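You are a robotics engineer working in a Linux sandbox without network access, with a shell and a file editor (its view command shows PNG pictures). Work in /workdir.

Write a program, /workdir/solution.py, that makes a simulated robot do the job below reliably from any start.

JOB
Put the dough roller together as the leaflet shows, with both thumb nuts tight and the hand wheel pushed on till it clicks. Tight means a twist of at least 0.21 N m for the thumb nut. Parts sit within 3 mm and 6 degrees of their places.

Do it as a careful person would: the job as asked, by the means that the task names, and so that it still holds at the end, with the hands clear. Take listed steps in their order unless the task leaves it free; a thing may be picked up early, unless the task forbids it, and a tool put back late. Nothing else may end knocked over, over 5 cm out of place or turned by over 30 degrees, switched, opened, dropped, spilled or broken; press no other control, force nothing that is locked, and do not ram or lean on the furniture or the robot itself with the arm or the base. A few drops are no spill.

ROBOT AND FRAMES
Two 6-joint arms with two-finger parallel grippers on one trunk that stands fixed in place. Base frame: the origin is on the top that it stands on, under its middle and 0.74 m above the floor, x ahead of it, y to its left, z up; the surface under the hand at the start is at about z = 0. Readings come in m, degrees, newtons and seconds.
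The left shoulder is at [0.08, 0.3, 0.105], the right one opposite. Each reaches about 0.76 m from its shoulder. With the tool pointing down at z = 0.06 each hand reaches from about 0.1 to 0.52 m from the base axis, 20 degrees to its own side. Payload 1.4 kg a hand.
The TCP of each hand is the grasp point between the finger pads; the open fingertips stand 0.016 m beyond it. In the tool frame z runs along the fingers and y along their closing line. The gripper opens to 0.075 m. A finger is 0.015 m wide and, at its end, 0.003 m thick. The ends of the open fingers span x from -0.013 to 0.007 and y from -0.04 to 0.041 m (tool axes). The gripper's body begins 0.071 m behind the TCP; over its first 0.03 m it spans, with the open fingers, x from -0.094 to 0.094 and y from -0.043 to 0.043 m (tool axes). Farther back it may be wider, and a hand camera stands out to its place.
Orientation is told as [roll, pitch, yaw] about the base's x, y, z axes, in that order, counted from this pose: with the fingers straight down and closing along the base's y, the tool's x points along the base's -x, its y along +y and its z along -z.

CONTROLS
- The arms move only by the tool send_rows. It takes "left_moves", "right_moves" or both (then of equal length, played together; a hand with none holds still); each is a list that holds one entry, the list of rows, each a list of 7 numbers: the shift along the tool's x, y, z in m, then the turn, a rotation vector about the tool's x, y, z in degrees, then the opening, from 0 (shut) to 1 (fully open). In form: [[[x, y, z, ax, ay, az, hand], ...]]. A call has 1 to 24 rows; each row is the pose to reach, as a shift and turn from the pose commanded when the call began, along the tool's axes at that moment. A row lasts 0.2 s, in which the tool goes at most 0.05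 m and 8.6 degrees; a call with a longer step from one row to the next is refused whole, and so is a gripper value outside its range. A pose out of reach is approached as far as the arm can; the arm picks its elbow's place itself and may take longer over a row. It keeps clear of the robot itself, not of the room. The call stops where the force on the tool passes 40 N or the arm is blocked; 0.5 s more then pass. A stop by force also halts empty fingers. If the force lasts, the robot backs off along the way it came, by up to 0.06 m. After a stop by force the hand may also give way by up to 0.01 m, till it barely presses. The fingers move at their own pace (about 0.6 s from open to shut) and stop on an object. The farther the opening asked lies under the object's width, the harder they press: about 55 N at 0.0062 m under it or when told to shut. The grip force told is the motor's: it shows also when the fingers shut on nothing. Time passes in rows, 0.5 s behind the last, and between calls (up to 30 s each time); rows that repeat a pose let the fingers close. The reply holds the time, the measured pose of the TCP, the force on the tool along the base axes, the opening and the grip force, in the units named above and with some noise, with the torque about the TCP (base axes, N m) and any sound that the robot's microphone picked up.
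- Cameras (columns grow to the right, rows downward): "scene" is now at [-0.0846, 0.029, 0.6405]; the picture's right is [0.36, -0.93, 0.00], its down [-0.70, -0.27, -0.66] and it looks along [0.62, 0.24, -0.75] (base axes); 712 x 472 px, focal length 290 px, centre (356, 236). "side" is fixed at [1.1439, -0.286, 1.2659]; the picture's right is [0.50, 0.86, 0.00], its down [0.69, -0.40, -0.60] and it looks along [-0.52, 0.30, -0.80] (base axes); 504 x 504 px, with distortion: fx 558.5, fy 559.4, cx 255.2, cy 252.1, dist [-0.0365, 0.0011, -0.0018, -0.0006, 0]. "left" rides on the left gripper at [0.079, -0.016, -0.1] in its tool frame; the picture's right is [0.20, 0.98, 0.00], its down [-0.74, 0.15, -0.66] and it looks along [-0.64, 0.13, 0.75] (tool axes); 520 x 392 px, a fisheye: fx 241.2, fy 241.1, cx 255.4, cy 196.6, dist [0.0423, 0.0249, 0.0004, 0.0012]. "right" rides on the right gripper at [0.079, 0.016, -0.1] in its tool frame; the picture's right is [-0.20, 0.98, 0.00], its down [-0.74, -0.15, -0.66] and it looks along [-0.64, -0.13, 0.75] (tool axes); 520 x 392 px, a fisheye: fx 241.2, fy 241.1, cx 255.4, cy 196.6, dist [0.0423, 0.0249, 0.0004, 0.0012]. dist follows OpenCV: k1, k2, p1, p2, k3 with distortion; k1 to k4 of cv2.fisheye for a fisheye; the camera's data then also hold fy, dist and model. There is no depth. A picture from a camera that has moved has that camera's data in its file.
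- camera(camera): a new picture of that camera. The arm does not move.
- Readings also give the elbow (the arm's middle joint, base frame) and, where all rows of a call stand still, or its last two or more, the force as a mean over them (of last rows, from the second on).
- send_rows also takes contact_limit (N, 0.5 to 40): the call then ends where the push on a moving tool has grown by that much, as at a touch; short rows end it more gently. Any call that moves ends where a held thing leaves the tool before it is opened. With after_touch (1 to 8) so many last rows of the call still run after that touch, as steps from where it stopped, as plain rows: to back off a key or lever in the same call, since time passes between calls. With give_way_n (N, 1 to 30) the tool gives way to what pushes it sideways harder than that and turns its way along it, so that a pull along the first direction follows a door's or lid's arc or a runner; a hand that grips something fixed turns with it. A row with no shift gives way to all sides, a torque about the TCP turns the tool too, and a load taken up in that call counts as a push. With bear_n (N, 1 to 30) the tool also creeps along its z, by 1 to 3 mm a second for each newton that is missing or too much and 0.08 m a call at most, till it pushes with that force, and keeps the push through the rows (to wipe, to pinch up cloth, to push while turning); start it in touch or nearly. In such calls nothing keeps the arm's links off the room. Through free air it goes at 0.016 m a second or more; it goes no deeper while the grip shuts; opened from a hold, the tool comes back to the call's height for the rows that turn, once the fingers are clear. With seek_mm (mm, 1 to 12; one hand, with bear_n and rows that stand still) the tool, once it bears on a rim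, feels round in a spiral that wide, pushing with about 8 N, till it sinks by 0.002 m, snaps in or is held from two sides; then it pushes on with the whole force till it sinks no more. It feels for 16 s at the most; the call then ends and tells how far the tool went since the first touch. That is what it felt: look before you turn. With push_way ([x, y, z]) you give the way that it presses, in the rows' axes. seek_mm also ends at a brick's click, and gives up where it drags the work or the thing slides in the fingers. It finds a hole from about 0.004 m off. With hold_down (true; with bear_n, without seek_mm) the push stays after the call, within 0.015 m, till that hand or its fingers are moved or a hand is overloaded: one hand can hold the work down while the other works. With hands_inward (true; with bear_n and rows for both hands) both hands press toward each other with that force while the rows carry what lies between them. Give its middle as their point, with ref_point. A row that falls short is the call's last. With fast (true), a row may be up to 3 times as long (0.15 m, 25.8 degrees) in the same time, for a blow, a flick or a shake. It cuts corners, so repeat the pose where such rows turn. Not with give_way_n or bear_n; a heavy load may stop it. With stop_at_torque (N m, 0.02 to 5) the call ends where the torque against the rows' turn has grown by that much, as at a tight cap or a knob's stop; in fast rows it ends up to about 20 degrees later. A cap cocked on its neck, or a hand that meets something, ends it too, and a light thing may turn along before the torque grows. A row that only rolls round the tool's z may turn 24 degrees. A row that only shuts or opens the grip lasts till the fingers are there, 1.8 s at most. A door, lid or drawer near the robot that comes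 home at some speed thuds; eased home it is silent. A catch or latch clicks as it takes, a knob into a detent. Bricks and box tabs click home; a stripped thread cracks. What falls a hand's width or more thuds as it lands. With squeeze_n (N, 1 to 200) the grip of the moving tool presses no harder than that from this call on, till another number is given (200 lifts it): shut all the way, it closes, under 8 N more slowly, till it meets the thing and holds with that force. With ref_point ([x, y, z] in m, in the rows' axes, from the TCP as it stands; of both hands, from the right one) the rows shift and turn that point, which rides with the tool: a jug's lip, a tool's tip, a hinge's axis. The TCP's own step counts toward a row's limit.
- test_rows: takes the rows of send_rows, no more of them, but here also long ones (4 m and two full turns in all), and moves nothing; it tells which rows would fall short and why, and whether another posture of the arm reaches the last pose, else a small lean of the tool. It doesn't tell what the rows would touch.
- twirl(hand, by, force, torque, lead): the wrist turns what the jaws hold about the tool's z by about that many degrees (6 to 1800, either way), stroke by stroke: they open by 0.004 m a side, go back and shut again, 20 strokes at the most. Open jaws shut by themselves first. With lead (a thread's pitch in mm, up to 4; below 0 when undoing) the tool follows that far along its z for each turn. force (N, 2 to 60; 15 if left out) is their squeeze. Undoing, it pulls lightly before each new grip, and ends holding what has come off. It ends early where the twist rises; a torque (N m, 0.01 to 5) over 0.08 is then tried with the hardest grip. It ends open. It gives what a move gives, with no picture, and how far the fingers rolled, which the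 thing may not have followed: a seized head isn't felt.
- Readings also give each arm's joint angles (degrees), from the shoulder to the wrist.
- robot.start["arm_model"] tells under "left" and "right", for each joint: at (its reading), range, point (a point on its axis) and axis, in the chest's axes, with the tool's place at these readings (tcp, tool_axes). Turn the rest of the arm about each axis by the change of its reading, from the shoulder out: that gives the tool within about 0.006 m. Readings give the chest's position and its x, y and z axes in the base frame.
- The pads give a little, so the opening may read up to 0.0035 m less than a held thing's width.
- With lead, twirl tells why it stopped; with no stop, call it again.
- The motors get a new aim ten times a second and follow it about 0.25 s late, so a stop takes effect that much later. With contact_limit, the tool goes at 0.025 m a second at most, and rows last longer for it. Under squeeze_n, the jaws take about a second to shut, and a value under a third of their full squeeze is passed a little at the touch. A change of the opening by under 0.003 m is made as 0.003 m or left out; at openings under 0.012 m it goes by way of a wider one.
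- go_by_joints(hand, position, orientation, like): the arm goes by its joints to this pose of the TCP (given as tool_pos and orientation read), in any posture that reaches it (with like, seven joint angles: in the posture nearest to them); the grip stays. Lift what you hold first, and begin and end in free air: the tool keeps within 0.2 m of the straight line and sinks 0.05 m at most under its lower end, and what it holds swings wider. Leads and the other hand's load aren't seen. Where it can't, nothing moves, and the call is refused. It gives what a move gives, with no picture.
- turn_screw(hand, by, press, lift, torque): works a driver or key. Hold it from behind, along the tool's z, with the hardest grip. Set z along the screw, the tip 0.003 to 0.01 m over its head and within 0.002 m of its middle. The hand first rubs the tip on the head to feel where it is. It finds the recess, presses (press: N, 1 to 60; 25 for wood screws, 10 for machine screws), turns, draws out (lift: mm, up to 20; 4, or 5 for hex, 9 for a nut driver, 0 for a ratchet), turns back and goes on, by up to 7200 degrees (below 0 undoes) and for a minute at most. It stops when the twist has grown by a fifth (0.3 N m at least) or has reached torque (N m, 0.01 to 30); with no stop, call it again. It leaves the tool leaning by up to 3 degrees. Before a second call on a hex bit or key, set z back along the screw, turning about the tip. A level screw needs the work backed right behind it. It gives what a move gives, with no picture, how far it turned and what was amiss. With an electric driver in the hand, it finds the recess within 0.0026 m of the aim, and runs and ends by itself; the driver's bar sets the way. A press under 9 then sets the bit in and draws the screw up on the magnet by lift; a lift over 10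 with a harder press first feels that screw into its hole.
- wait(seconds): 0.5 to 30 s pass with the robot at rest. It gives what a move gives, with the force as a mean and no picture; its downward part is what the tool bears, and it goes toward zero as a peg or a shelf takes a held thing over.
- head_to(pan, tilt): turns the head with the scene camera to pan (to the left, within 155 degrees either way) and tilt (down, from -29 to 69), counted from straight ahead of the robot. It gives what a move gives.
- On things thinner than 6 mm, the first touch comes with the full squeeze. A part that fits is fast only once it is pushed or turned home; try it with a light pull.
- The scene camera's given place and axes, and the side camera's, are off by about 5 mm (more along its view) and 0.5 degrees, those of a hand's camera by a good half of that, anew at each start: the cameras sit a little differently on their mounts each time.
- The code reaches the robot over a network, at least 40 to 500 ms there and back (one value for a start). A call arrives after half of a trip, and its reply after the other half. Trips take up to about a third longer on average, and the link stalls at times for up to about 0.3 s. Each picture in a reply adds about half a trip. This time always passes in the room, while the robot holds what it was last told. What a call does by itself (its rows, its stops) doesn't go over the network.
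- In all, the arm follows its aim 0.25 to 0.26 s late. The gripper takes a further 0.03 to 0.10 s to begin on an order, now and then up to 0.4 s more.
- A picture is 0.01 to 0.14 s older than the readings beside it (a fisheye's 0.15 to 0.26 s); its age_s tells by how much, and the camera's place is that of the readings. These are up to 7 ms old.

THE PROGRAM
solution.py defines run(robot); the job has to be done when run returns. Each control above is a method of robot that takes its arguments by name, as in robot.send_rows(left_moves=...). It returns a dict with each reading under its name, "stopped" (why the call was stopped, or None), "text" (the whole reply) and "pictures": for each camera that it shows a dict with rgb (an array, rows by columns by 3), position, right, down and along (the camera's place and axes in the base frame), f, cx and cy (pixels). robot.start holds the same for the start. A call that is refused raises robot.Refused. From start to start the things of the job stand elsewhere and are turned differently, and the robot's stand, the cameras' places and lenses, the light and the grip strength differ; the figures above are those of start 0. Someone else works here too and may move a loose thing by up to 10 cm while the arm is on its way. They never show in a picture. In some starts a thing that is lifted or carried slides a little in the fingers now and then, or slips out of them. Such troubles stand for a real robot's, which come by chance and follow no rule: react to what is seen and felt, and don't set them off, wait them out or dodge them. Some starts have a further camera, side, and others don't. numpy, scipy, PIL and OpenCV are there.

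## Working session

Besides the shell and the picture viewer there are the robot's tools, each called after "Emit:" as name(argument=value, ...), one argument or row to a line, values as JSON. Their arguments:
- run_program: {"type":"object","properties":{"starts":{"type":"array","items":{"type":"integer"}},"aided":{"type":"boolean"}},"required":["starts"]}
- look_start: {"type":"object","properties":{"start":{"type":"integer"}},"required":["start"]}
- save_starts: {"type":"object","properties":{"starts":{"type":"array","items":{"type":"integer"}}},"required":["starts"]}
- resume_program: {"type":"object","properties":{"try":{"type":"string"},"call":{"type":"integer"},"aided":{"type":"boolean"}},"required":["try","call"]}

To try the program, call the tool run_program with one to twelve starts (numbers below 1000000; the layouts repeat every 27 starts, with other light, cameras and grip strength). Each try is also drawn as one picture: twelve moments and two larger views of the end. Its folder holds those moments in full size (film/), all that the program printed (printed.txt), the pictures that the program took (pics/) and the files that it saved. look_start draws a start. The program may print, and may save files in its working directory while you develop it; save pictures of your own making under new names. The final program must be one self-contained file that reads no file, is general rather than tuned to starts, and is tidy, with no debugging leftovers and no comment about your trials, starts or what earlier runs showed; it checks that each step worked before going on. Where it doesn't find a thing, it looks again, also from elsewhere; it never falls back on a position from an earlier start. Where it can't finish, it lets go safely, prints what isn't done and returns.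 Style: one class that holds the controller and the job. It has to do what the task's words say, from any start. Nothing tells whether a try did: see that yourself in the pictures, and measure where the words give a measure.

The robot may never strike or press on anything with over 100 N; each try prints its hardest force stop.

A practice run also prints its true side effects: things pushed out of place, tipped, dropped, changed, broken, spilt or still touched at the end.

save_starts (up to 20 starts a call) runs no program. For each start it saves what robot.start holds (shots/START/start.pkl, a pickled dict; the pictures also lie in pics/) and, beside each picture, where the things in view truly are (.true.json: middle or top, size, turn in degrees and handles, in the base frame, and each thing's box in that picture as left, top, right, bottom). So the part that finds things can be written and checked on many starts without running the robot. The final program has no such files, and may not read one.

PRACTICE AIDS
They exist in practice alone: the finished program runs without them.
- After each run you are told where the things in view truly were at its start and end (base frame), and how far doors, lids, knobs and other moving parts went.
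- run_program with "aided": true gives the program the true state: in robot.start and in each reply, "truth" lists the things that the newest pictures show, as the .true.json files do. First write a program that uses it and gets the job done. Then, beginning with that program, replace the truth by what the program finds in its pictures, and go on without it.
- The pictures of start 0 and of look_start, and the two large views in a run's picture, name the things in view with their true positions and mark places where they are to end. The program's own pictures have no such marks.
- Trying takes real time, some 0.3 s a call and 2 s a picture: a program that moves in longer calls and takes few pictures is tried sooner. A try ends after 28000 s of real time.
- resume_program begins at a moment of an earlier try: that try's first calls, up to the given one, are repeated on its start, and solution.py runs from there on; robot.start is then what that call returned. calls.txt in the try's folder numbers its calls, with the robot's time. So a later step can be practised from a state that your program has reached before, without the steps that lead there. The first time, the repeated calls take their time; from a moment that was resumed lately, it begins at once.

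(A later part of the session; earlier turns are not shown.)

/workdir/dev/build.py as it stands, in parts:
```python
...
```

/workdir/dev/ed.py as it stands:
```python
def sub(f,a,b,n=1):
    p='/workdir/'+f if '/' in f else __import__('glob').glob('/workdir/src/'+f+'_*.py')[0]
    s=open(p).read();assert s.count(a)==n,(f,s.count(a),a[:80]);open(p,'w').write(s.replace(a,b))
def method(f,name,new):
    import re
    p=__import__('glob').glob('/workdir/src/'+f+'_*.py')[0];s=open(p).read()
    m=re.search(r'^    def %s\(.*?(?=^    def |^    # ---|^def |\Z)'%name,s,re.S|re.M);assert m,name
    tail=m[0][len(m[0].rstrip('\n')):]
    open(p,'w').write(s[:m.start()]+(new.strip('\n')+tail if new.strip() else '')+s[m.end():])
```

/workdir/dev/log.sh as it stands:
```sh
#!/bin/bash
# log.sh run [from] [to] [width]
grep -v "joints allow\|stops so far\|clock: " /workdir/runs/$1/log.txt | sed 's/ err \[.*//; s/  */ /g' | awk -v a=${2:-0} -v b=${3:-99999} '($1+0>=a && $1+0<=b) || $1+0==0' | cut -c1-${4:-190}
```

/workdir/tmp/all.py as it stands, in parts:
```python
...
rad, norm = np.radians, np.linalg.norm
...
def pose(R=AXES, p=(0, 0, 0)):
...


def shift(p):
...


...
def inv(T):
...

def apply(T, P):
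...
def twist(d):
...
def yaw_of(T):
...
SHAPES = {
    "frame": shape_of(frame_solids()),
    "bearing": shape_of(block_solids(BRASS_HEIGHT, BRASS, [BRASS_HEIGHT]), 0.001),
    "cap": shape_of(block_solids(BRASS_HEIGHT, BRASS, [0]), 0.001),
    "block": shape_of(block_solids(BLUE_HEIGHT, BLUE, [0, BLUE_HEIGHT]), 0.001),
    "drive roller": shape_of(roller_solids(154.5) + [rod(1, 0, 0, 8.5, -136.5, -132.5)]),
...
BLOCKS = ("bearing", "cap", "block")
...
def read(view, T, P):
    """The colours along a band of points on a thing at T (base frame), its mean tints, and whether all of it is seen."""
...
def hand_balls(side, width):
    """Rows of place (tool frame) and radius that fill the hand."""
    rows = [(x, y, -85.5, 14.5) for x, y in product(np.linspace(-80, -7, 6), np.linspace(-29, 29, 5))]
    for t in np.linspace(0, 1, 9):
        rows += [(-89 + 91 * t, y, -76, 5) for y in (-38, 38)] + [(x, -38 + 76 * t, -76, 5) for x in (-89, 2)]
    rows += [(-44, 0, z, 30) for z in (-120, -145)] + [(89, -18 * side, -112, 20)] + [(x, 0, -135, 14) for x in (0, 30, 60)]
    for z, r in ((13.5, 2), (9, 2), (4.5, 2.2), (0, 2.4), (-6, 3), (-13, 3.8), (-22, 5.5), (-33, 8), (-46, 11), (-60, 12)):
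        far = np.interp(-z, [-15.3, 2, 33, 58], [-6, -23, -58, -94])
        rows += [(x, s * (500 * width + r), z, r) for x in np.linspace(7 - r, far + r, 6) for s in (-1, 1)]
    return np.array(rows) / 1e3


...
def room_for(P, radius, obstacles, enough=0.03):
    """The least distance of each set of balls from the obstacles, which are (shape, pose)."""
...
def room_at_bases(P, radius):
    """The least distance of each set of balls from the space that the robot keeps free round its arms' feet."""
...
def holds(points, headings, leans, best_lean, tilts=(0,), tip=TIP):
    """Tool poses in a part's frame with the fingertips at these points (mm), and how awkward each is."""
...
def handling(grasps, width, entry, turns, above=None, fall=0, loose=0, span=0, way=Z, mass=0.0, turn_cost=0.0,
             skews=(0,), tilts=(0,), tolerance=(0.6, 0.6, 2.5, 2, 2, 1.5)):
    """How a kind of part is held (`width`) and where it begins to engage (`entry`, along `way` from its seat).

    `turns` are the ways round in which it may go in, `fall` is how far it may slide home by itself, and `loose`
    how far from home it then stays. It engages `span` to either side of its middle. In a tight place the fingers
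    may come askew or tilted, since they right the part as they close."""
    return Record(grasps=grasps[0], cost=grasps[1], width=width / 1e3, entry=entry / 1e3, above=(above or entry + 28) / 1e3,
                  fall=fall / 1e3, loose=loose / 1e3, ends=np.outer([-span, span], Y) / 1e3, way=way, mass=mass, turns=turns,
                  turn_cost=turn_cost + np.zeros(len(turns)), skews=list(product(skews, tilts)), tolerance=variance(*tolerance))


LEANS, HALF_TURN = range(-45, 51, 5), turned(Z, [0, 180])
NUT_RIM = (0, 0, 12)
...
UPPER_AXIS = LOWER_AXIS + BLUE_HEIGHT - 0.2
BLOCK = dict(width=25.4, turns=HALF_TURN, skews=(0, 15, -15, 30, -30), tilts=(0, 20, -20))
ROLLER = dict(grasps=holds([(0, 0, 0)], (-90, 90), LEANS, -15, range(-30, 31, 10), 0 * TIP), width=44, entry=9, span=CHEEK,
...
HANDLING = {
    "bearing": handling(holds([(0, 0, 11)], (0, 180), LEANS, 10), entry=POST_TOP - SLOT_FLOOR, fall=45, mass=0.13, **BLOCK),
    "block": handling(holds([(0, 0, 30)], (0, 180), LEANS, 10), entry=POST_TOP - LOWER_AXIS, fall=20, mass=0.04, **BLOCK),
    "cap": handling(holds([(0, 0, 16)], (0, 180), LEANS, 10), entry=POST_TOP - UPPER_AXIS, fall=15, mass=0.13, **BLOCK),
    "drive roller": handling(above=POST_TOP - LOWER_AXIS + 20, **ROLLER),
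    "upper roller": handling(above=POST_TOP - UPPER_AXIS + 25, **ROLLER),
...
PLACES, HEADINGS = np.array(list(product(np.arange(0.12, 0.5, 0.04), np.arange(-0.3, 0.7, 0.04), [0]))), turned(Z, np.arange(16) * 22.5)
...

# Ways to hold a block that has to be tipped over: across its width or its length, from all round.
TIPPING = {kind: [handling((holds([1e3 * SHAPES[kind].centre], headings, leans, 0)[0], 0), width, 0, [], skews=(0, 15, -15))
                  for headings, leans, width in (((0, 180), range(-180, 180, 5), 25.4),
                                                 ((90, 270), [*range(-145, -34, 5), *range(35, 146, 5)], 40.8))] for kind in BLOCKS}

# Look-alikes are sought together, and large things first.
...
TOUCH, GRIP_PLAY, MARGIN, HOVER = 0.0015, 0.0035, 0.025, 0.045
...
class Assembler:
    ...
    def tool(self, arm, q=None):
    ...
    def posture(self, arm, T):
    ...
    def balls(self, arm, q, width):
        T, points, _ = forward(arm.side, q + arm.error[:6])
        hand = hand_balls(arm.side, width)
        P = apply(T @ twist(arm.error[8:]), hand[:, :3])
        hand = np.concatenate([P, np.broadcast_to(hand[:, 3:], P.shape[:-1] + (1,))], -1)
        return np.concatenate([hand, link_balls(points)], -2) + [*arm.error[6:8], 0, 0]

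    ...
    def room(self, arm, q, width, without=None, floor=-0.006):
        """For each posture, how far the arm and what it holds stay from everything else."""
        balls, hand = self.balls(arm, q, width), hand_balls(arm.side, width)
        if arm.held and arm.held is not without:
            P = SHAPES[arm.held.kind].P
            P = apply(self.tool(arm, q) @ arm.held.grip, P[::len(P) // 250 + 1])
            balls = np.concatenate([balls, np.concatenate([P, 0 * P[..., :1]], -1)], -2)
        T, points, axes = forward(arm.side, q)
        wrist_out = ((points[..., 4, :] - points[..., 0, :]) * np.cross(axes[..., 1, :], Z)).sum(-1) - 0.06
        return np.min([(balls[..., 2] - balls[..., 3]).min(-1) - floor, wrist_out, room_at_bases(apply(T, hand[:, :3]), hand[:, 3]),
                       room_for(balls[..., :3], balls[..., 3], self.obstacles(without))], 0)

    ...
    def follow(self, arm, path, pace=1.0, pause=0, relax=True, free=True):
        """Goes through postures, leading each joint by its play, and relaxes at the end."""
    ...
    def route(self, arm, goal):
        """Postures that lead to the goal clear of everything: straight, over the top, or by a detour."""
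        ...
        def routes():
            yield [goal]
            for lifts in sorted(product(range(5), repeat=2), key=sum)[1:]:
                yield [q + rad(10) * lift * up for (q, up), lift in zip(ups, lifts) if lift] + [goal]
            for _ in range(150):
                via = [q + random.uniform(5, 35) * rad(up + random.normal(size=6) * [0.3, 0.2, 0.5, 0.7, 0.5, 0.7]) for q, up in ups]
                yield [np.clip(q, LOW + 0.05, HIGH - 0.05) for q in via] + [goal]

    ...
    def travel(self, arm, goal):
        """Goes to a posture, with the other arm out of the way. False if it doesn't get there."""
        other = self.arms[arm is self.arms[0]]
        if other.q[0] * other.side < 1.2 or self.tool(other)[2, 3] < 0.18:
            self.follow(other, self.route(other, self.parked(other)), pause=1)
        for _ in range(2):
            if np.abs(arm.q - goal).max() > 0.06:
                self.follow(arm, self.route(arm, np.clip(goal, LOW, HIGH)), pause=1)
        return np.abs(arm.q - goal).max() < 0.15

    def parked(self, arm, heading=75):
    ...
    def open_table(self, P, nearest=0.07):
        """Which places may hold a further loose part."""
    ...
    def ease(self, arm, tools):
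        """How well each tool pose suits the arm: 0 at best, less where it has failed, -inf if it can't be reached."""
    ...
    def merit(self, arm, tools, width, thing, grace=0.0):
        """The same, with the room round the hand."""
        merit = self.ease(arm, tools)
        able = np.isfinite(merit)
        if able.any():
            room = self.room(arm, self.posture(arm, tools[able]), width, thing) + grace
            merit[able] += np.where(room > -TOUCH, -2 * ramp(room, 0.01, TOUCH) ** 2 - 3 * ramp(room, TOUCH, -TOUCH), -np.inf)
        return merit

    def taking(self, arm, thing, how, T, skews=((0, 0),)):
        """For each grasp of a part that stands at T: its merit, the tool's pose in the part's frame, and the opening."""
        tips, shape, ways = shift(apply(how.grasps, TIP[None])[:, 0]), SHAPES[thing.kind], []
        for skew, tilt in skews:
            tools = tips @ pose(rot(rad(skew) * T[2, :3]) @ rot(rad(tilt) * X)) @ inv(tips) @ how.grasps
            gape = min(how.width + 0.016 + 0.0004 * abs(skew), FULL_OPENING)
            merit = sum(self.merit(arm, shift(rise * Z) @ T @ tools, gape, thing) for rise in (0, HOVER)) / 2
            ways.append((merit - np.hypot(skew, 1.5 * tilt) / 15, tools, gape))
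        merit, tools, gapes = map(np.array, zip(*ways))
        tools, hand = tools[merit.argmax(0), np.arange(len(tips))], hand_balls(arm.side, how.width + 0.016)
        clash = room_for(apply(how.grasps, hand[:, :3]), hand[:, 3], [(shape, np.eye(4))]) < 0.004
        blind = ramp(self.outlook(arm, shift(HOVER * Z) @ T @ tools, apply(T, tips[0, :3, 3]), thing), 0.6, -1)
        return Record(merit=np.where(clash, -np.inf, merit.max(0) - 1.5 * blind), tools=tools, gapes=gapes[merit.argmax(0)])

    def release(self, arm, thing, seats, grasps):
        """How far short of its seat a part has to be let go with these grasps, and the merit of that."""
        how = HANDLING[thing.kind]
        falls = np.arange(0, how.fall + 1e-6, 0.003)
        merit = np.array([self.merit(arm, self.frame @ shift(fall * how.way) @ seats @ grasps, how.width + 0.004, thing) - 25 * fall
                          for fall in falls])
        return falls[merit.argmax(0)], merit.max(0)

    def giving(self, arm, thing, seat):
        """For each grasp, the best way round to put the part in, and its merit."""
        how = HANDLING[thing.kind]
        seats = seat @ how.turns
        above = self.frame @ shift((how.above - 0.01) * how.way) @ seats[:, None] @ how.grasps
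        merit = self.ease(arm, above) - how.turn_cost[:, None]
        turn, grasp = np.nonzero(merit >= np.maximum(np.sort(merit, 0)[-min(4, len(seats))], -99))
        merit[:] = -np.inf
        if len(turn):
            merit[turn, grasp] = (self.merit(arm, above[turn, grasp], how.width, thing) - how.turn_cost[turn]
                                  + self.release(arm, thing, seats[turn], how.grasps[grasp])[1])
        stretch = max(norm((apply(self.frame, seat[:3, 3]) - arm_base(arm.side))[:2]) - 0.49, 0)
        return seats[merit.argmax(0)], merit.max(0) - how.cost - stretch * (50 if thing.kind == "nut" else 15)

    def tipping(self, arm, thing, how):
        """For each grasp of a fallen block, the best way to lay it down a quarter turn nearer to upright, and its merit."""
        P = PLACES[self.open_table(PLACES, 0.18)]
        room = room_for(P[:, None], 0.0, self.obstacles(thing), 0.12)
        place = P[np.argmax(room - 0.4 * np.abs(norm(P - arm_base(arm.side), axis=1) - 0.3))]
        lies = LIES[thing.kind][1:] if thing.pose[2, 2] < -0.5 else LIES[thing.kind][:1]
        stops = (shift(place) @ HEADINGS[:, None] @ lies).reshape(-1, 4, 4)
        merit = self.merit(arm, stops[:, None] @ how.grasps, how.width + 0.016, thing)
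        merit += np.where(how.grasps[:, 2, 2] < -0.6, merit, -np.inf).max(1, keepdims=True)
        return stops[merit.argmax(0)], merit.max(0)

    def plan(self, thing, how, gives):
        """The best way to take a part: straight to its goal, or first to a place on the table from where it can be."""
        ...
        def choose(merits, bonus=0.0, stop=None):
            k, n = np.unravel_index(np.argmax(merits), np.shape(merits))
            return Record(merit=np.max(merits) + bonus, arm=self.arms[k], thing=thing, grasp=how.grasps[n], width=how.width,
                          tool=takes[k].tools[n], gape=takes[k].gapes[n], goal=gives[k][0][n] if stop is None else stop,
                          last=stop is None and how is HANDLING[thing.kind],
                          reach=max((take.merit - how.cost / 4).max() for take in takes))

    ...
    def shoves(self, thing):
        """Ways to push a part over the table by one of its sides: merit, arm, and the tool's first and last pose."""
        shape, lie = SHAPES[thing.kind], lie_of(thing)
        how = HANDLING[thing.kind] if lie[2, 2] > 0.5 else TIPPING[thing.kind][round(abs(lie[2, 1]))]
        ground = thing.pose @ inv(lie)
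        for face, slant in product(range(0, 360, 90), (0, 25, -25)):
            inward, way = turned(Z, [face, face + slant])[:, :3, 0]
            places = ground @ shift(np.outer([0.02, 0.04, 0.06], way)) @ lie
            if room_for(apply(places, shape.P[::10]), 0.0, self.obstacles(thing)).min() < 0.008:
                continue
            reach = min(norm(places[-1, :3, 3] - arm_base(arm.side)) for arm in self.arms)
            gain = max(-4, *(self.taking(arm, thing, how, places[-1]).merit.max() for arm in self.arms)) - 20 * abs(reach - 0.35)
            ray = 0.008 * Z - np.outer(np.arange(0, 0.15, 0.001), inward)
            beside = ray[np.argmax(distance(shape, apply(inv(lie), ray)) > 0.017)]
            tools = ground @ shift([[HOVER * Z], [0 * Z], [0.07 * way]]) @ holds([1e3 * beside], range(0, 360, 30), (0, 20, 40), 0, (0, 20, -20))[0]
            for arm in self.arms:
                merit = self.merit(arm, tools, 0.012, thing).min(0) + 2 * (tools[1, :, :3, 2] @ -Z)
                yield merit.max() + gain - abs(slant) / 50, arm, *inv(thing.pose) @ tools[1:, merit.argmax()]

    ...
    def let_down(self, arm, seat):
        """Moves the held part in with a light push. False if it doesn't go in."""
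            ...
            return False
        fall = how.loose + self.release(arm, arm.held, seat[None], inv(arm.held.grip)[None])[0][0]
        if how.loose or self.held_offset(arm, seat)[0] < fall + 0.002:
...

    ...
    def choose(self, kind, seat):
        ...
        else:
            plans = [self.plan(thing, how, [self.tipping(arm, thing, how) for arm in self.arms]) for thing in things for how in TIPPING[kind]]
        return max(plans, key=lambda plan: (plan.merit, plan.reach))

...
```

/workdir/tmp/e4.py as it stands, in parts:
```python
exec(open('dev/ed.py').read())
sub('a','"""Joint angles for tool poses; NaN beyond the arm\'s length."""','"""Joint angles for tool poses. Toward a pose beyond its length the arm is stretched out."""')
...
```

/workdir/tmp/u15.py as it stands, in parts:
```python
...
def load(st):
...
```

```bash
cd /workdir; dev/log.sh 028_start2 0 999 170; echo; dev/log.sh 028_start26 0 999 170 | grep -v "trim\|route"
```

```text
 0 sight left frame q 0.80 n 1128 [ 0.16 -0.27 -0.12 -0.02 -0.01 0.02]
 1 route left 1 to [ -1. -15. 95. 82. 0. 0.]
 2 sight right frame q 0.26 n 11 None
 3 route right 1 to [ 1. -15. 95. 82. 0. 0.]
 4 search ['bearing', 'drive roller']
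 4 route left 1 to [ 75. -15. 95. 82. 0. 0.]
 5 route right 1 to [-130. 20. 62. 80. 0. 0.]
 6 route left 1 to [145. 45. 25. 80. 0. 0.]
 9 tins [array([ 673., -207.]), array([ 475., -615.])]
 9 known wheel(440,-80) plate(330,43) plate(623,-54) block(267,-300) block(178,169) beari(142,227) beari(207,-80) cap(312,-34) cap(289,-143) nut(523,83) nut(631,130)
 11 tins [array([ 673., -207.]), array([ 475., -615.])]
 11 known wheel(440,-80) plate(330,43) plate(623,-54) block(267,-300) block(178,169) beari(142,227) beari(207,-80) cap(312,-34) cap(289,-143) nut(523,83) nut(631,130) bri
 11 route left 2 to [-80. 45. 25. 80. 0. 0.]
 16 tins [array([ 673., -207.]), array([ 475., -615.])]
 16 known wheel(440,-80) plate(330,43) plate(623,-54) block(267,-300) block(178,169) beari(142,227) beari(207,-80) cap(312,-34) cap(289,-143) nut(523,83) nut(631,130) bri
 16 missing {}
 16 ===== bearing [ 0. 116. 50.] clock 48.8 real 84
 16 look_at bearing [142.9 227.39 0. ]
 16 route left 2 to [-22. -16. 126. 72. -1. -19.]
 18 sight left bearing q 0.78 n 118 [-3.6 -1.09 -0.01 1.4 -2.47 -0.09]
 18 confirm True bearing True [139.3 226.31 -0.01] up [-0. 0.05 1. ]
 18 look_at bearing [207.26 -80.86 0. ]
 18 route left 3 to [ -57. -1. 137. -2. -2. -106.]
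 21 sight left bearing q 0.91 n 140 [ 3.19 -3.03 0.26 -0.86 -0.3 -0.37]
 21 confirm True bearing True [210.45 -83.89 0.26] up [ 0.01 -0.01 1. ]
 21 chose merit -0.7 reach 0.0 in 2.5 s
 21 pick left bearing at [210.45 -83.89 0.26] yaw -17 merit -0.69 z [ 0.26 0. -0.97] up [ 0.01 -0.01 1. ] stop None
 21 route left 2 to [-69. 28. 81. 62. 11. -49.]
 23 sight left bearing q 0.80 n 163 [ 1.74 1.81 0.37 0.39 -0.42 0. ]
 23 confirm True bearing True [212.19 -82.09 0.63] up [ 0.01 -0. 1. ]
 24 trim False [ 0.37 -1.64 -1.87 0.15 -0.01 0.26] -> [ 0.37 -1.64 -1.87 0.15 -0.01 0.26]
 26 trim True [ 0.06 -0.75 -2.24 -0.09 -0.14 -0.09] -> [ 0.05 0.61 -1.77 0.13 -0.11 -0.04]
 28 picked True F [ 1. -2. -2.] w 25.0
 28 put_in
 28 route left 2 to [14. -4. 93. 78. -2. 6.]
 31 held q 0.82 n 163 [ 0.75 0.61 -0.31 -0.53 -0.08 0.81]
 31 sight left frame q 0.85 n 1219 [ 0.01 -0.03 0.01 0. 0. -0. ]
 33 held q 0.80 n 158 [-0.23 0.16 -0.02 0.22 -0.31 -0.42]
 33 sight left frame q 0.80 n 1157 [ 0.01 -0. 0. 0. -0. -0. ]
 35 trim True [ 1.42 -4.01 0.51 0.09 0.15 -0.82] -> [ 0.46 -0.32 0.58 1.3 0.43 -0.16]
 36 held q 0.84 n 167 [ 0. 0.06 0.06 0.09 0.18 -0.26]
 36 sight left frame q 0.82 n 1179 [ 0. 0. -0. -0. 0. -0.]
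 36 trim False [ 0.53 -0.25 0.43 1.38 0.32 -0.36] -> [ 0.53 -0.25 0.43 1.38 0.32 -0.36]
 36 let_down from [-1.38 0.05 93.67 -1.05 -1.68 0.38]
 38 held q 0.78 n 136 [ 0.13 -0.17 -0.53 -0.02 -0.54 0.21]
 38 sight left frame q 0.82 n 1264 [-0. 0. -0. -0. 0. 0.]
 40 held q 0.84 n 68 [ 0.49 -0.45 -0.58 -0.38 1.28 -0.25]
 40 sight left frame q 0.83 n 1055 [ 0. -0. 0. 0. 0. -0.]
 40 let_down True at [ 0.44 -0.7 16.85 -0.09 1.11 0.67] F [1. 0. 1.] w 25.0
 40 let_go
 44 put True
 45 sight left frame q 0.79 n 1227 [ 0. -0. 0. 0. 0. -0.]
 45 inspect bearing q [0.96 0.79 0.64 0.62 0.57 0.34 0.38 0.26 0.25 0.25 0.19 0.21 0.18 0.11 0.12 0.21] n 91 [ 0.05 0.01 0.44 1.34 -0.48 -0.57]
 45 check True
 45 ===== bearing [ 0. -116. 50.] clock 109.9 real 202
 45 chose merit -4.8 reach -2.9 in 0.5 s
 45 shove [139.3 226.31]
 45 route left 3 to [ 75. -15. 95. 82. 0. 0.]
 46 route right 3 to [ 78. 35. 80. 24. 6. -10.]
 50 sight right bearing q 0.91 n 234 [ 0.6 0.55 0.08 -0.76 1.05 0.4 ]
 50 confirm True bearing True [139.89 226.86 0.06] up [0. 0.03 1. ]
 51 trim False [ 0.71 -1.24 -6.8 -0.43 0.15 -0.19] -> [ 0.71 -1.24 -6.8 -0.43 0.15 -0.19]
 54 trim True [-0.05 0.19 -3.61 -0.23 0.15 0. ] -> [-0.16 -0.22 -3.72 -0.33 0.23 -0.03]
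 56 pulled True
 56 HUNT bearing [ 99.65 169.61 -1.58]
 56 look_at bearing [ 99.65 169.61 0. ]
 56 route right 3 to [-75. -15. 95. 82. 0. 0.]
 58 route left 2 to [-55. -8. 124. 69. -25. 8.]
 61 known wheel(440,-80) plate(330,43) plate(623,-54) block(267,-300) block(178,169) beari(312,-34) beari(289,-143) nut(523,83) nut(631,130) bridg(140,719) drive(136,470)
 61 chose merit -inf reach -inf in 0.3 s
 61 shove [113.78 214.81]
 61 pulled False
 61 route left 2 to [ 75. -15. 95. 82. 0. 0.]
 63 END fitted 1 clock 177.6 real 297

 0 sight left frame q 0.75 n 757 [-0.68 -0.16 0.16 -0.04 0.04 -0.02]
 2 sight right frame q 0.69 n 118 [-0.31 0.44 0.07 -0.01 0.02 -0.01]
 4 search ['bearing', 'drive roller']
 9 tins [array([ 466., -483.]), array([ 703., -522.])]
 9 known drive(336,329) wheel(281,-234) plate(285,-95) plate(230,-406) block(-26,-344) block(131,-58) cap(192,-186) cap(190,-240) beari(128,-229) beari(339,-345) nut(545,
 11 tins [array([ 466., -483.]), array([ 703., -522.])]
 11 known drive(336,329) wheel(281,-234) plate(285,-95) plate(230,-406) block(-26,-344) block(131,-58) cap(192,-186) cap(190,-240) beari(128,-229) beari(339,-345) nut(545
 11 missing {}
 11 ===== bearing [ 0. 116. 50.] clock 32.8 real 61
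 11 look_at bearing [ 128.71 -229.56 0. ]
 15 sight left bearing q 0.95 n 177 [-2.89 -3.04 0.79 -2.05 0.8 0.1 ]
 15 confirm True bearing True [ 125.82 -232.61 0.79] up [-0.04 0.01 1. ]
 15 look_at bearing [ 339.18 -345.2 0. ]
 19 sight right bearing q 0.92 n 140 [-2.52 4.45 -0.05 -0.73 -0.24 -1.37]
 19 confirm True bearing True [ 336.67 -340.75 -0.05] up [ 0.01 -0.01 1. ]
 19 chose merit -2.2 reach -0.0 in 3.5 s
 19 pick right bearing at [ 336.67 -340.75 -0.05] yaw -35 merit -2.19 z [ 0.09 0. -1. ] up [ 0.01 -0.01 1. ] stop (array([0.16, 0.1 ]), array([0., 0., 1.]))
 21 sight right bearing q 0.89 n 143 [-0.67 2.57 -0.33 -1.33 -1.04 0.29]
 21 confirm True bearing True [ 335.99 -338.18 -0.38] up [ 0.04 -0.02 1. ]
 25 picked True F [ 2. -1. -2.] w 25.1
 25 put_down
 28 held q 0.77 n 142 [ 1.38 -0.28 0.13 0.49 2.72 0.22]
 30 let_go
 33 chose merit -0.7 reach 0.0 in 0.3 s
 33 pick left bearing at [160.06 100.46 -0.22] yaw 0 merit -0.69 z [ 0.26 0. -0.97] up [0. 0. 1.] stop None
 38 sight left bearing q 0.56 n 101 None
 38 confirm False bearing True [160.06 100.46 -0.22] up [0. 0. 1.]
 38 picked False F [ 1. -3. 2.] w 41.0
 38 HUNT bearing [160.06 100.46 -0.22]
 38 look_at bearing [160.06 100.46 0. ]
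 40 known drive(336,329) wheel(281,-234) plate(285,-95) plate(230,-406) block(-26,-344) block(131,-58) beari(192,-186) beari(190,-240) nut(545,-12) nut(16,-137) upper(334
 40 chose merit -0.8 reach 0.0 in 0.3 s
 40 pick left bearing at [165.12 83.34 0. ] yaw -0 merit -0.83 z [-0.26 0. -0.97] up [0. 0. 1.] stop None
 43 sight left bearing q 0.88 n 186 [-0.25 -0.58 0.44 -1.78 -1.05 0.9 ]
 43 confirm True bearing True [164.87 82.76 0.44] up [ 0.02 -0.03 1. ]
 47 picked True F [-0. 1. -2.] w 25.0
 47 put_in
 50 held q 0.86 n 164 [-0.76 0.2 0.24 0.13 -1.91 0.1 ]
 50 sight left frame q 0.85 n 1245 [ 0. 0.01 -0.01 -0. 0. -0. ]
 52 held q 0.85 n 162 [ 0.07 -0.04 -0.14 -0.16 -0.23 0.18]
 52 sight left frame q 0.88 n 1333 [ 0. -0. -0. 0. 0. -0.]
 54 held q 0.89 n 171 [ 0.25 0.01 -0.27 -0.08 0.95 -0.23]
 54 sight left frame q 0.88 n 1322 [ 0. -0. 0. 0. -0. -0.]
 54 let_down from [-0.39 0.26 94.72 -0.26 -0.56 0.36]
 56 held q 0.87 n 142 [-0.34 0.01 0.22 0.13 -1.62 0.24]
 56 sight left frame q 0.85 n 1323 [ 0. 0. -0. -0. 0. 0.]
 58 held q 0.73 n 57 [ 0.24 -0.18 -0.34 -0.78 0.21 -0.62]
 58 sight left frame q 0.87 n 1127 [-0. -0. -0. -0. 0. -0.]
 58 let_down True at [-0.13 0. 18.29 0.83 0.33 0.83] F [ 4. -2. 1.] w 25.0
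 58 let_go
 62 put True
 63 sight left frame q 0.88 n 1391 [ 0. 0. -0. 0. 0. -0.]
 63 inspect bearing q [0.89 0.76 0.66 0.64 0.62 0.37 0.31 0.34 0.38 0.35 0.3 0.31 0.34 0.33 0.25 0.21] n 81 [-0.1 -0.03 -0.44 1.14 0.36 -0.23]
 63 check True
 63 ===== bearing [ 0. -116. 50.] clock 174.6 real 319
 63 chose merit -inf reach -inf in 0.4 s
 63 shove [ 125.82 -232.61]
 67 sight right bearing q 0.82 n 161 [0.64 8.7 0.01 1.57 0.31 0.19]
 67 confirm True bearing True [ 126.45 -223.9 0.81] up [-0.01 0.02 1. ]
 71 pulled True
 71 HUNT bearing [ 140.8 -292.42 1.11]
 71 look_at bearing [ 140.8 -292.42 0. ]
 75 REACH ['left hand out of reach, approached as far as the arm can: row 9 (row 9: the arm would meet the other arm; short by 0.01 m and 1.0 degrees)']
 77 REACH ['left hand out of reach, approached as far as the arm can: row 1 (row 1: the arm would meet the other arm; short by 0.028 m and 3.0 degrees)']
 78 TRAVEL FAILED [ -69.51 53.76 37.11 58.78 -17.29 -104.14] [ -68.7 37. 33.6 59.05 -18.2 -103.85]
 79 known drive(336,329) wheel(281,-234) plate(285,-95) plate(230,-406) block(-26,-344) block(131,-58) beari(192,-186) beari(190,-240) nut(545,-12) nut(16,-137) upper(334
 79 look_at bearing [ 121.16 -269.68 0. ]
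 83 sight right bearing q 0.93 n 152 [ 6.25 5.07 -0.05 -1.18 -0.76 -0.16]
 83 confirm True bearing True [ 127.41 -264.61 -0.05] up [ 0. -0.02 1. ]
 83 chose merit -inf reach -inf in 1.9 s
 83 shove [ 127.41 -264.61]
 83 pulled False
 84 END fitted 1 clock 246.1 real 428
```

```bash
cd /workdir && dev/log.sh 028_start19 0 999 150 | grep -v "trim\|route\|sight left frame\|sight left built\|held q\|let_go\|tins" | tail -75; grep known runs/028_start19/log.txt | sed -n 4p; grep -c "sight left \(frame\|built\)" runs/028_start*/log.txt; grep "sight.*None" runs/028_start{19,25}/log.txt | cut -c1-100
```

```text
 91 confirm True bearing True [ 15.81 146.91 0.1 ] up [-0. 0. 1.]
 95 pulled True
 95 HUNT bearing [-48.88 173.66 0.12]
 95 look_at bearing [-48.88 173.66 0. ]
 97 known wheel(196,-119) plate(312,-306) plate(167,141) block(91,12) block(-43,-114) beari(117,-177) nut(173,-251) drive(557,291) upper(593,364) brid
 97 chose merit -3.0 reach -0.7 in 0.3 s
 97 pick left bearing at [-36.32 170.4 0. ] yaw 68 merit -2.98 z [ 0.17 -0. -0.98] up [0. 0. 1.] stop (array([0.28, 0.26]), array([0., 0., 1.]))
 99 sight left bearing q 0.93 n 162 [ 0.35 -0.1 0.16 -0.12 -0.43 0.08]
 99 confirm True bearing True [-35.96 170.3 0.16] up [ 0. -0.01 1. ]
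 103 picked True F [-1. -1. -1.] w 25.3
 103 put_down
 104 REACH ["left hand out of reach, approached as far as the arm can: row 4 (row 4: the arm would meet the robot's body; short by 0.006 m and 3.0 deg
 106 REACH ["left hand out of reach, approached as far as the arm can: row 2 (row 2: the arm would meet the robot's body; short by 0.015 m and 2.0 deg
 107 TRAVEL FAILED [-23.9 6.89 116.85 65.76 8.51 46.25] [-119.47 -4.39 121.73 73.67 1.54 -3.41]
 114 chose merit -3.4 reach -1.0 in 0.3 s
 114 pick left bearing at [-36.11 168.62 0.16] yaw 68 merit -3.35 z [ 0.17 -0. -0.98] up [ 0. -0.01 1. ] stop (array([0.32, 0.26]), array([0., 0., 1.]
 115 sight left bearing q 0.93 n 156 [ 0.46 0.62 0.02 -0.29 -1. -0.46]
 115 confirm True bearing True [-35.65 169.24 0.18] up [ 0. -0.03 1. ]
 119 picked True F [ 2. 1. -1.] w 25.1
 119 put_down
 120 REACH ["left hand out of reach, approached as far as the arm can: row 4 (row 4: the arm would meet the robot's body; short by 0.035 m and 2.0 deg
 122 REACH ["left hand out of reach, approached as far as the arm can: row 2 (row 2: the arm would meet the robot's body; short by 0.014 m and 2.0 deg
 123 TRAVEL FAILED [-25.82 1.85 122.63 58.18 11.71 89.73] [-119.58 -2.68 120.93 73.34 2.91 -3.42]
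 130 chose merit -2.7 reach -0.4 in 0.2 s
 130 pick left bearing at [-35.12 170.18 0.18] yaw 67 merit -2.72 z [ 0.17 -0. -0.98] up [ 0. -0.03 1. ] stop (array([0.28, 0.26]), array([0., 0., 1.]
 131 sight left bearing q 0.84 n 142 [ 0.78 0.61 0. -0.2 -0.47 -0.29]
 131 confirm True bearing True [-34.34 170.8 0.18] up [ 0. -0.03 1. ]
 135 picked True F [ 0. -0. -1.] w 25.3
 135 put_down
 136 REACH ["left hand out of reach, approached as far as the arm can: row 5 (row 5: the arm would meet the robot's body; short by 0.019 m and 6.0 deg
 138 REACH ["left hand out of reach, approached as far as the arm can: row 1 (row 1: the arm would meet the robot's body; short by 0.007 m and 1.0 deg
 139 TRAVEL FAILED [-13.85 13.08 110.02 69.2 3.15 11.61] [-118.92 -3.99 121.93 73.67 2.96 -3.65]
 146 chose merit -2.5 reach -0.2 in 0.3 s
 146 pick left bearing at [-34.23 171.48 0.18] yaw 67 merit -2.45 z [ 0.17 -0. -0.98] up [ 0. -0.03 1. ] stop (array([0.16, 0.02]), array([0., 0., 1.]
 147 sight left bearing q 0.90 n 152 [ 0.28 1.05 -0.06 -0.21 -0.34 -0.44]
 147 confirm True bearing True [-33.95 172.53 0.13] up [ 0. -0.04 1. ]
 151 picked True F [ 1. 1. -2.] w 25.3
 151 put_down
 152 REACH ["left hand out of reach, approached as far as the arm can: row 10 (row 10: the arm would meet the robot's body; short by 0.013 m and 3.0 d
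 154 REACH ["left hand out of reach, approached as far as the arm can: row 2 (row 2: the arm would meet the robot's body; short by 0.033 m and 8.0 deg
 155 TRAVEL FAILED [-73.6 27.46 90.18 74.19 4.48 19.25] [-121.67 -18.22 108.07 66.17 4.76 -3.26]
 156 REACH ["left hand out of reach, approached as far as the arm can: row 2 (row 2: the arm would meet the robot's body; short by 0.021 m and 6.0 deg
 158 REACH ["left hand out of reach, approached as far as the arm can: row 2 (row 2: the arm would meet the robot's body; short by 0.019 m and 5.0 deg
 159 TRAVEL FAILED [-122.4 -1.94 126.47 68.09 2.34 -6.31] [-121.94 -17.71 107.63 66.43 4.53 -3.71]
 166 chose merit -4.3 reach -2.0 in 0.4 s
 166 pick left bearing at [-34.09 172.42 0.13] yaw 67 merit -4.30 z [ 0.42 -0. -0.91] up [ 0. -0.04 1. ] stop (array([0.24, 0.3 ]), array([0., 0., 1.]
 168 sight left bearing q 0.96 n 147 [ 0.69 0.12 0.14 -2.08 2.48 -0.3 ]
 168 confirm True bearing True [-33.39 172.54 0.26] up [-0.05 -0.02 1. ]
 172 picked True F [ 0. -2. -1.] w 25.3
 172 put_down
 180 chose merit -0.8 reach -0.0 in 0.1 s
 180 pick left bearing at [240.26 300.46 -0.22] yaw 45 merit -0.79 z [ 0.34 0. -0.94] up [0. 0. 1.] stop None
 183 sight left bearing q 0.90 n 183 [-1.89 0.67 -0.15 0.48 0.34 0.7 ]
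 183 confirm True bearing True [238.37 301.13 -0.37] up [0. 0.01 1. ]
 187 picked True F [-1. -1. -2.] w 25.1
 187 put_in
 194 let_down from [-0.58 0.61 92.68 -0.38 0.03 0.08]
 198 let_down True at [ 0.34 0.65 17.88 -0.32 0.18 -0.13] F [ 1. -2. -1.] w 25.1
 202 put True
 203 inspect bearing q [0.99 0.85 0.84 0.7 0.65 0.62 0.53 0.44 0.43 0.22 0.25 0.24 0.21 0.27 0.25 0.18] n 99 [ 0.05 0.14 0.47 0.62 -0.34 0.95]
 203 check True
 203 ===== drive roller [ 0. 0. 70.] clock 436.2 real 976
 203 chose merit -1.9 reach -0.1 in 0.2 s
 203 pick left drive roller at [557.89 291.6 34. ] yaw -115 merit -1.91 z [-0.34 0.17 -0.93] up [0. 0. 1.] stop None
 205 sight left drive roller q 0.95 n 160 [-0.97 -1.82 0.43 -0.02 -0.04 -0.75]
 205 confirm True drive roller True [556.92 289.78 34.43] up [0. 0. 1.]
 211 picked True F [ 7. -1. -3.] w 43.6
 211 put_in
 221 let_down from [-0.09 0.05 12.7 -0.3 -0.22 0.02]
 225 let_down True at [ 0.91 -0.04 -0.23 0.15 -0.1 0.07] F [ 6. -4. -3.] w 43.3
 229 put True
 230 inspect drive roller q [0.94 0.93 0.75] n 192 [-0.14 0.13 -0.37 0.54 0. 0.19]
 230 check True
 230 dev stop
 230 END fitted 3 clock 487.0 real 1088
  87     known wheel(196,-119) plate(312,-306) plate(167,141) block(91,12) block(-43,-114) beari(117,-177) nut(173,-251) drive(557,291) upper(593,364) bridg(667,504) nut(12,-165) beari(229,-6) beari(15,145)
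runs/028_start19/log.txt:21
runs/028_start2/log.txt:7
runs/028_start25/log.txt:14
runs/028_start26/log.txt:7
```

View /workdir/runs/028_start19/pics/000_scene.png

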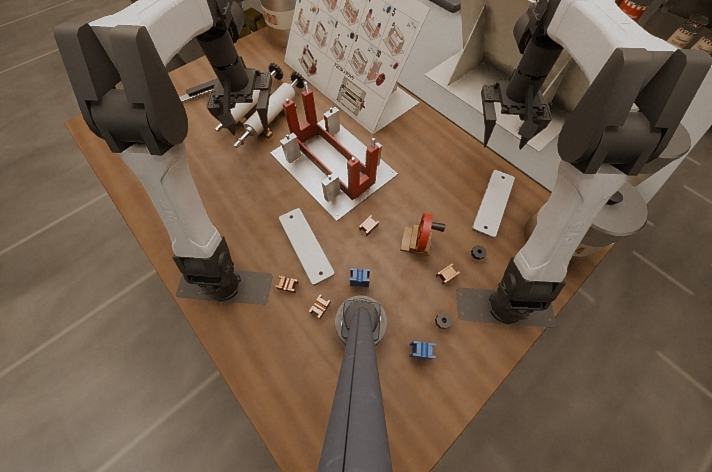

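```bash
cd /workdir && cat > tmp/e5.py <<'E'
exec(open('dev/ed.py').read())
sub('e','''    for z, r in ((13.5, 2), (9, 2), (4.5, 2.2), (0, 2.4), (-6, 3), (-13, 3.8), (-22, 5.5), (-33, 8), (-46, 11), (-60, 12)):
        far = np.interp(-z, [-15.3, 2, 33, 58], [-6, -23, -58, -94])
        rows += [(x, s * (500 * width + r), z, r) for x in np.linspace(7 - r, far + r, 6) for s in (-1, 1)]
    return np.array(rows) / 1e3
''','''    fingers = []
    for z, r in ((13.5, 2), (9, 2), (4.5, 2.2), (0, 2.4), (-6, 3), (-13, 3.8), (-22, 5.5), (-33, 8), (-46, 11), (-60, 12)):
        far = np.interp(-z, [-15.3, 2, 33, 58], [-6, -23, -58, -94])
        fingers += [(x, s * r, z, r) for x in np.linspace(7 - r, far + r, 6) for s in (-1, 1)]
    opening = np.vstack([np.zeros((len(rows), 4)), np.sign(fingers) * [0, 0.5, 0, 0]])
    return np.array(rows + fingers) / 1e3 + np.multiply.outer(width, opening)
''')
sub('e','''    return Record(grasps=grasps[0], cost=grasps[1], width=width / 1e3, entry''','''    return Record(grasps=grasps[0], cost=grasps[1], width=(width + np.zeros(len(grasps[0]))) / 1e3, entry''')
sub('e','''LEANS, HALF_TURN =''','''def block_holds(height, leans, fuss=1):
    """Grasps across a block's width, or else along one of its flanges; and their widths."""
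    across, along = holds([(0, 0, height)], (0, 180), leans, 10), holds([(0, -9, height), (0, 9, height)], (90, 270), leans[1::2], 10)
    grasps, cost = np.concatenate([across[0], along[0]]), np.r_[fuss * across[1], fuss * along[1] + 4]
    return (grasps, cost), np.abs(grasps[:, :2, 1]) @ [40.8, 25.4]


LEANS, HALF_TURN =''')
sub('e','BLOCK = dict(width=25.4, turns','BLOCK = dict(turns')
for z in (11,30,16): sub('e','handling(holds([(0, 0, %d)], (0, 180), LEANS, 10), '%z,'handling(*block_holds(%d, LEANS), '%z)
sub('e','''# Ways to hold a block that has to be tipped over: across its width or its length, from all round.
TIPPING = {kind: [handling((holds([1e3 * SHAPES[kind].centre], headings, leans, 0)[0], 0), width, 0, [], skews=(0, 15, -15))
                  for headings, leans, width in (((0, 180), range(-180, 180, 5), 25.4),
                                                 ((90, 270), [*range(-145, -34, 5), *range(35, 146, 5)], 40.8))] for kind in BLOCKS}
''','''# Ways to hold a block that has to be tipped over: from all round.
TIPPING = {kind: handling(*block_holds(1e3 * SHAPES[kind].centre[2], range(-180, 180, 5), 0), 0, [], skews=(0, 15, -15)) for kind in BLOCKS}
''')
sub('f','''        P = apply(T @ twist(arm.error[8:]), hand[:, :3])
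        hand = np.concatenate([P, np.broadcast_to(hand[:, 3:], P.shape[:-1] + (1,))], -1)
''','''        P = apply(T @ twist(arm.error[8:]), hand[..., :3])
        hand = np.concatenate([P, 0 * P[..., :1] + hand[..., 3:]], -1)
''')
sub('f','room_at_bases(apply(T, hand[:, :3]), hand[:, 3])','room_at_bases(apply(T, hand[..., :3]), hand[..., 3])')
sub('g','self.posture(arm, tools[able]), width, thing)','self.posture(arm, tools[able]), np.broadcast_to(width, able.shape)[able], thing)')
sub('g','gape = min(how.width','gape = np.minimum(how.width')
sub('g','''        tools, hand = tools[merit.argmax(0), np.arange(len(tips))], hand_balls(arm.side, how.width + 0.016)
        clash = room_for(apply(how.grasps, hand[:, :3]), hand[:, 3], ''','''        best, hand = (merit.argmax(0), np.arange(len(tips))), hand_balls(arm.side, how.width + 0.016)
        clash = room_for(apply(how.grasps, hand[..., :3]), hand[..., 3], ''')
sub('g','shift(HOVER * Z) @ T @ tools, apply','shift(HOVER * Z) @ T @ tools[best], apply')
sub('g','tools=tools, gapes=gapes[merit.argmax(0)])','tools=tools[best], gapes=gapes[best])')
sub('g','def release(self, arm, thing, seats, grasps):','def release(self, arm, thing, seats, grasps, width):')
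sub('g','@ seats @ grasps, how.width + 0.004','@ seats @ grasps, width + 0.004')
sub('g','above[turn, grasp], how.width, thing)','above[turn, grasp], how.width[grasp], thing)')
sub('g','how.grasps[grasp])[1])','how.grasps[grasp], how.width[grasp])[1])')
sub('g','width=how.width,','width=how.width[n],')
sub('g','TIPPING[thing.kind][round(abs(lie[2, 1]))]','TIPPING[thing.kind]')
sub('h','inv(arm.held.grip)[None])[0][0]','inv(arm.held.grip)[None], arm.held.width)[0][0]')
sub('h','''            plans = [self.plan(thing, how, [self.tipping(arm, thing, how) for arm in self.arms]) for thing in things for how in TIPPING[kind]]
''','''            plans = [self.plan(thing, TIPPING[kind], [self.tipping(arm, thing) for arm in self.arms]) for thing in things]
''')
sub('g','def tipping(self, arm, thing, how):','def tipping(self, arm, thing):')
sub('g','''        P = PLACES[self.open_table(PLACES, 0.18)]
''','''        how, P = TIPPING[thing.kind], PLACES[self.open_table(PLACES, 0.18)]
''')
sub('f','''            for _ in range(150):
''','''            for lift, tuck in product((0.2, 0.5), (-35, -60)):
                (rise, first), (sink, second) = ((q + lift * up, np.r_[q[0], rad([tuck, 110, 80]), 0, q[5]]) for q, up in ups)
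                yield [rise, first, second, sink, goal]
            for _ in range(150):
''')
sub('f','''        if other.q[0] * other.side < 1.2 or self.tool(other)[2, 3] < 0.18:
            self.follow(other, self.route(other, self.parked(other)), pause=1)
''','''        if other.q[0] * other.side < 1.2 or self.tool(other)[2, 3] < 0.18:
            self.follow(other, self.route(other, rad([100 * other.side, 20, 62, 80, 0, 0])), pause=1)
''')
E
python3 tmp/e5.py && (timeout 550 python3 tmp/u15.py 0 2 > tmp/o1.txt 2>&1 &  timeout 550 python3 tmp/u15.py 19 26 > tmp/o2.txt 2>&1; wait; cat tmp/o1.txt tmp/o2.txt); python3 dev/build.py parts=0
```

```text
0 8s bea:L0.7 bea:L0.8 dri:? blo:R2.1>L0.6 blo:L1.9>L0.4 upp:? cap:L2.6 cap:L0.4 bri:L4.8y55 nut:L0.0 nut:R1.6>L0.0 pla:L1.7 pla:L4.5k14y20(r-2.0)>L0.5 whe:L1.1
2 9s bea:L0.7 bea:Sr-8.5(104,180)>R4.4k15(r-2.1)>L0.7 dri:? blo:L0.6 blo:R1.5 upp:? cap:L2.5 cap:R1.7 bri:? nut:L0.0 nut:L0.1 pla:L1.4y-20 pla:R2.8y20>L0.5 whe:L1.1
19 11s bea:L2.9>L0.8 bea:Sl-3.4(9,150)>L3.8y9>L0.7 dri:L1.9y1 blo:R2.3>L0.7 blo:R3.8y9>L0.5 upp:L0.9y3 cap:R7.2k15y9(r-2.5)>L3.2 cap:? bri:Sl-10.3(723,478)>Sl-10.2(734,419)>Linf!!!(reach-inf) nut:L1.0 nut:R3.8(r-2.3)>L0.0 pla:R1.8y20 pla:L0.5 whe:Linf!!!(reach-4.0)
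26 14s bea:R2.2>L0.7 bea:Sr-8.2(139,-286)>Sr-5.0(151,-345)>R3.7k29(r-2.3) dri:L0.2y-1 blo:L0.6 blo:R1.6 upp:L0.1y-3 cap:L3.0 cap:R0.6 bri:L1.7y-25 nut:L0.5 nut:R0.2 pla:R3.1>L1.5 pla:R2.5y-45>L0.5 whe:R1.6
```

```bash
cd /workdir && cat dev/probe2.py; grep -l test_rows tmp/*.py dev/*.py; cat > tmp/v2.py <<'E'
exec(open('tmp/u15.py').read().split("if __name__")[0])
for st,xy in ((2,(139,226)),(26,(126,-232))):
    A=load(st);t=min(A.things,key=lambda t:norm(t.pose[:2,3]*1e3-xy));how=HANDLING[t.kind];print(st,t.kind,t.pose[:2,3],np.degrees(yaw_of(t.pose)))
    for arm in A.arms:
        tools=t.pose@how.grasps;q=A.posture(arm,tools);e=A.ease(arm,tools);e2=A.ease(arm,shift(HOVER*Z)@tools);hand=hand_balls(arm.side,how.width+.016)
        rb=room_at_bases(apply(tools,hand[...,:3]),hand[...,3]);r=A.room(arm,q,how.width+.016,t);r2=A.room(arm,A.posture(arm,shift(HOVER*Z)@tools),how.width+.016,t)
        tk=A.taking(arm,t,how,t.pose,how.skews)
        for n in np.argsort(-np.where(np.isfinite(e+e2),np.minimum(r,r2),-9))[:4]: print('  ',arm.name,'w',how.width[n],'z',tools[n,:3,2],'ease %.1f %.1f base %.1f room %.1f %.1f take %.1f'%(e[n],e2[n],rb[n]*1e3,r[n]*1e3,r2[n]*1e3,tk.merit[n]),np.degrees(q[n]).round())
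E
python3 tmp/v2.py
```

```text
def run(robot):
    import re
    A = Assembler(robot); rnd = np.random.default_rng(int(1e4*robot.start["left_tool_pos"][0])); out = []; t0 = time.time()
    A.find_frame(robot.start["pictures"]["scene"])
    for arm in A.arms:
        A.anchor(arm); A.follow(arm, A.route(arm, A.parked(arm, 0)))
    A.follow(A.arms[1], [A.parked(A.arms[1])])
    arm = A.arms[0]
    A.follow(arm, [A.parked(arm, -40)])
    for opening in (0.03, 0.06):
        A.set_fingers(arm, opening); n = 0
        while n < 260:
            s = rnd.choice([1, -1]); p = rnd.uniform([-0.02, -0.16], [0.1, 0.16]); d = norm(np.maximum(np.abs(p) - [.036, .1], 0))
            if not 0.003 < d < 0.055: continue
            p = arm_base(s)[:2] + p
            T = holds([(p[0] * 1e3, p[1] * 1e3, 4)], [rnd.uniform(-180, 180)], [rnd.uniform(-30, 55)], 0)[0][0]
            Ts = shift(np.outer(np.r_[0.11, np.arange(22, -1, -1) * 0.003], Z)) @ T
            q = inverse(1, Ts)
            if not (np.nan_to_num(np.minimum(q - LOW, HIGH - q), nan=-1).min() > 0.03): continue
            if A.room(arm, q[1], opening) < 0.0: continue
            steps = gap(np.eye(4), inv(forward(1, arm.aim)[0]) @ Ts)
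            moves = np.column_stack([steps[:, :3], np.degrees(steps[:, 3:]), [opening / FULL_OPENING] * len(steps)])
            try: text = robot.test_rows(left_moves=[moves.tolist()])["text"]
            except robot.Refused as e: text = "refused " + str(e)
            out.append((s, opening, Ts, text)); n += 1
            if n < 4: print(text)
    pickle.dump(out, open("probe.pkl", "wb")); print(time.time() - t0)
dev/probe2.py
2 bearing [0.1389 0.2297] -59.77172392598352
   left w 0.04079999999999999 z [-0.15   -0.0874 -0.9848] ease -0.0 -0.0 base 2.4 room 2.4 2.4 take -1.6 [-10. -19. 147.  60.  -6. -40.]
   left w 0.040799999999999996 z [-0.432  -0.2517 -0.866 ] ease -0.0 -0.0 base -2.8 room -2.8 0.8 take -inf [ -3.  -0. 143.  63. -16. -30.]
   left w 0.040799999999999996 z [-0.2955 -0.1722 -0.9397] ease -0.0 -0.0 base -3.1 room -3.1 -3.1 take -inf [ -8. -12. 146.  61. -12. -37.]
   left w 0.0408 z [ 0.  0. -1.] ease -0.0 -0.0 base -5.2 room -5.2 -5.2 take -2.8 [-19. -29. 150.  60.   0. -49.]
   right w 0.025400000000000002 z [-0.3857  0.6619 -0.6428] ease -0.0 -0.0 base 1.2 room 1.2 6.7 take -2.8 [ 73.  37.  90.  14.  34. -35.]
   right w 0.025400000000000002 z [-0.356   0.611  -0.7071] ease -0.0 -0.0 base -0.2 room -0.2 6.5 take -3.5 [ 74.  39.  84.  23.  31. -36.]
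   right w 0.025400000000000002 z [-0.3236  0.5554 -0.766 ] ease -0.0 -0.0 base -1.6 room -1.6 6.1 take -4.1 [ 75.  41.  77.  31.  27. -37.]
   right w 0.025400000000000002 z [-0.2888  0.4956 -0.8192] ease -0.0 -0.0 base -8.2 room -8.2 -1.3 take -4.3 [ 77.  44.  70.  39.  23. -38.]
26 bearing [ 0.1279 -0.2277] 76.40756121939526
   left w 0.025400000000000002 z [-0.1511 -0.6248 -0.766 ] ease -0.0 -0.0 base -12.9 room -12.9 -5.8 take -inf [-79.  36.  87.  20. -15.  19.]
   left w 0.025400000000000002 z [-0.1662 -0.6873 -0.7071] ease -0.0 -0.0 base -12.2 room -14.1 -6.0 take -inf [-78.  33.  94.  10. -18.  18.]
   left w 0.025400000000000002 z [-0.18   -0.7446 -0.6428] ease -0.0 -0.0 base -11.6 room -14.8 -6.1 take -inf [-78.  31. 101.   1. -20.  17.]
   left w 0.025400000000000002 z [-0.1348 -0.5575 -0.8192] ease -0.0 -0.0 base -20.3 room -20.3 -12.9 take -inf [-80.  39.  79.  29. -13.  20.]
   right w 0.0408 z [ 0.  0. -1.] ease -0.0 -0.0 base -3.3 room -3.3 -3.3 take -inf [ 26. -29. 149.  59.   0.  40.]
   right w 0.04079999999999999 z [-0.1688  0.0408 -0.9848] ease -0.0 -0.0 base 5.5 room -3.4 5.5 take -3.2 [ 19. -18. 146.  60.   5.  32.]
   right w 0.040799999999999996 z [-0.3324  0.0804 -0.9397] ease -0.0 -0.0 base -7.2 room -7.2 -5.7 take -inf [ 17. -10. 145.  62.  10.  29.]
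   right w 0.04079999999999999 z [-0.1688  0.0408 -0.9848] ease -0.0 -0.0 base -8.8 room -8.8 -8.8 take -inf [ 23. -22. 148.  61.   6.  36.]
```

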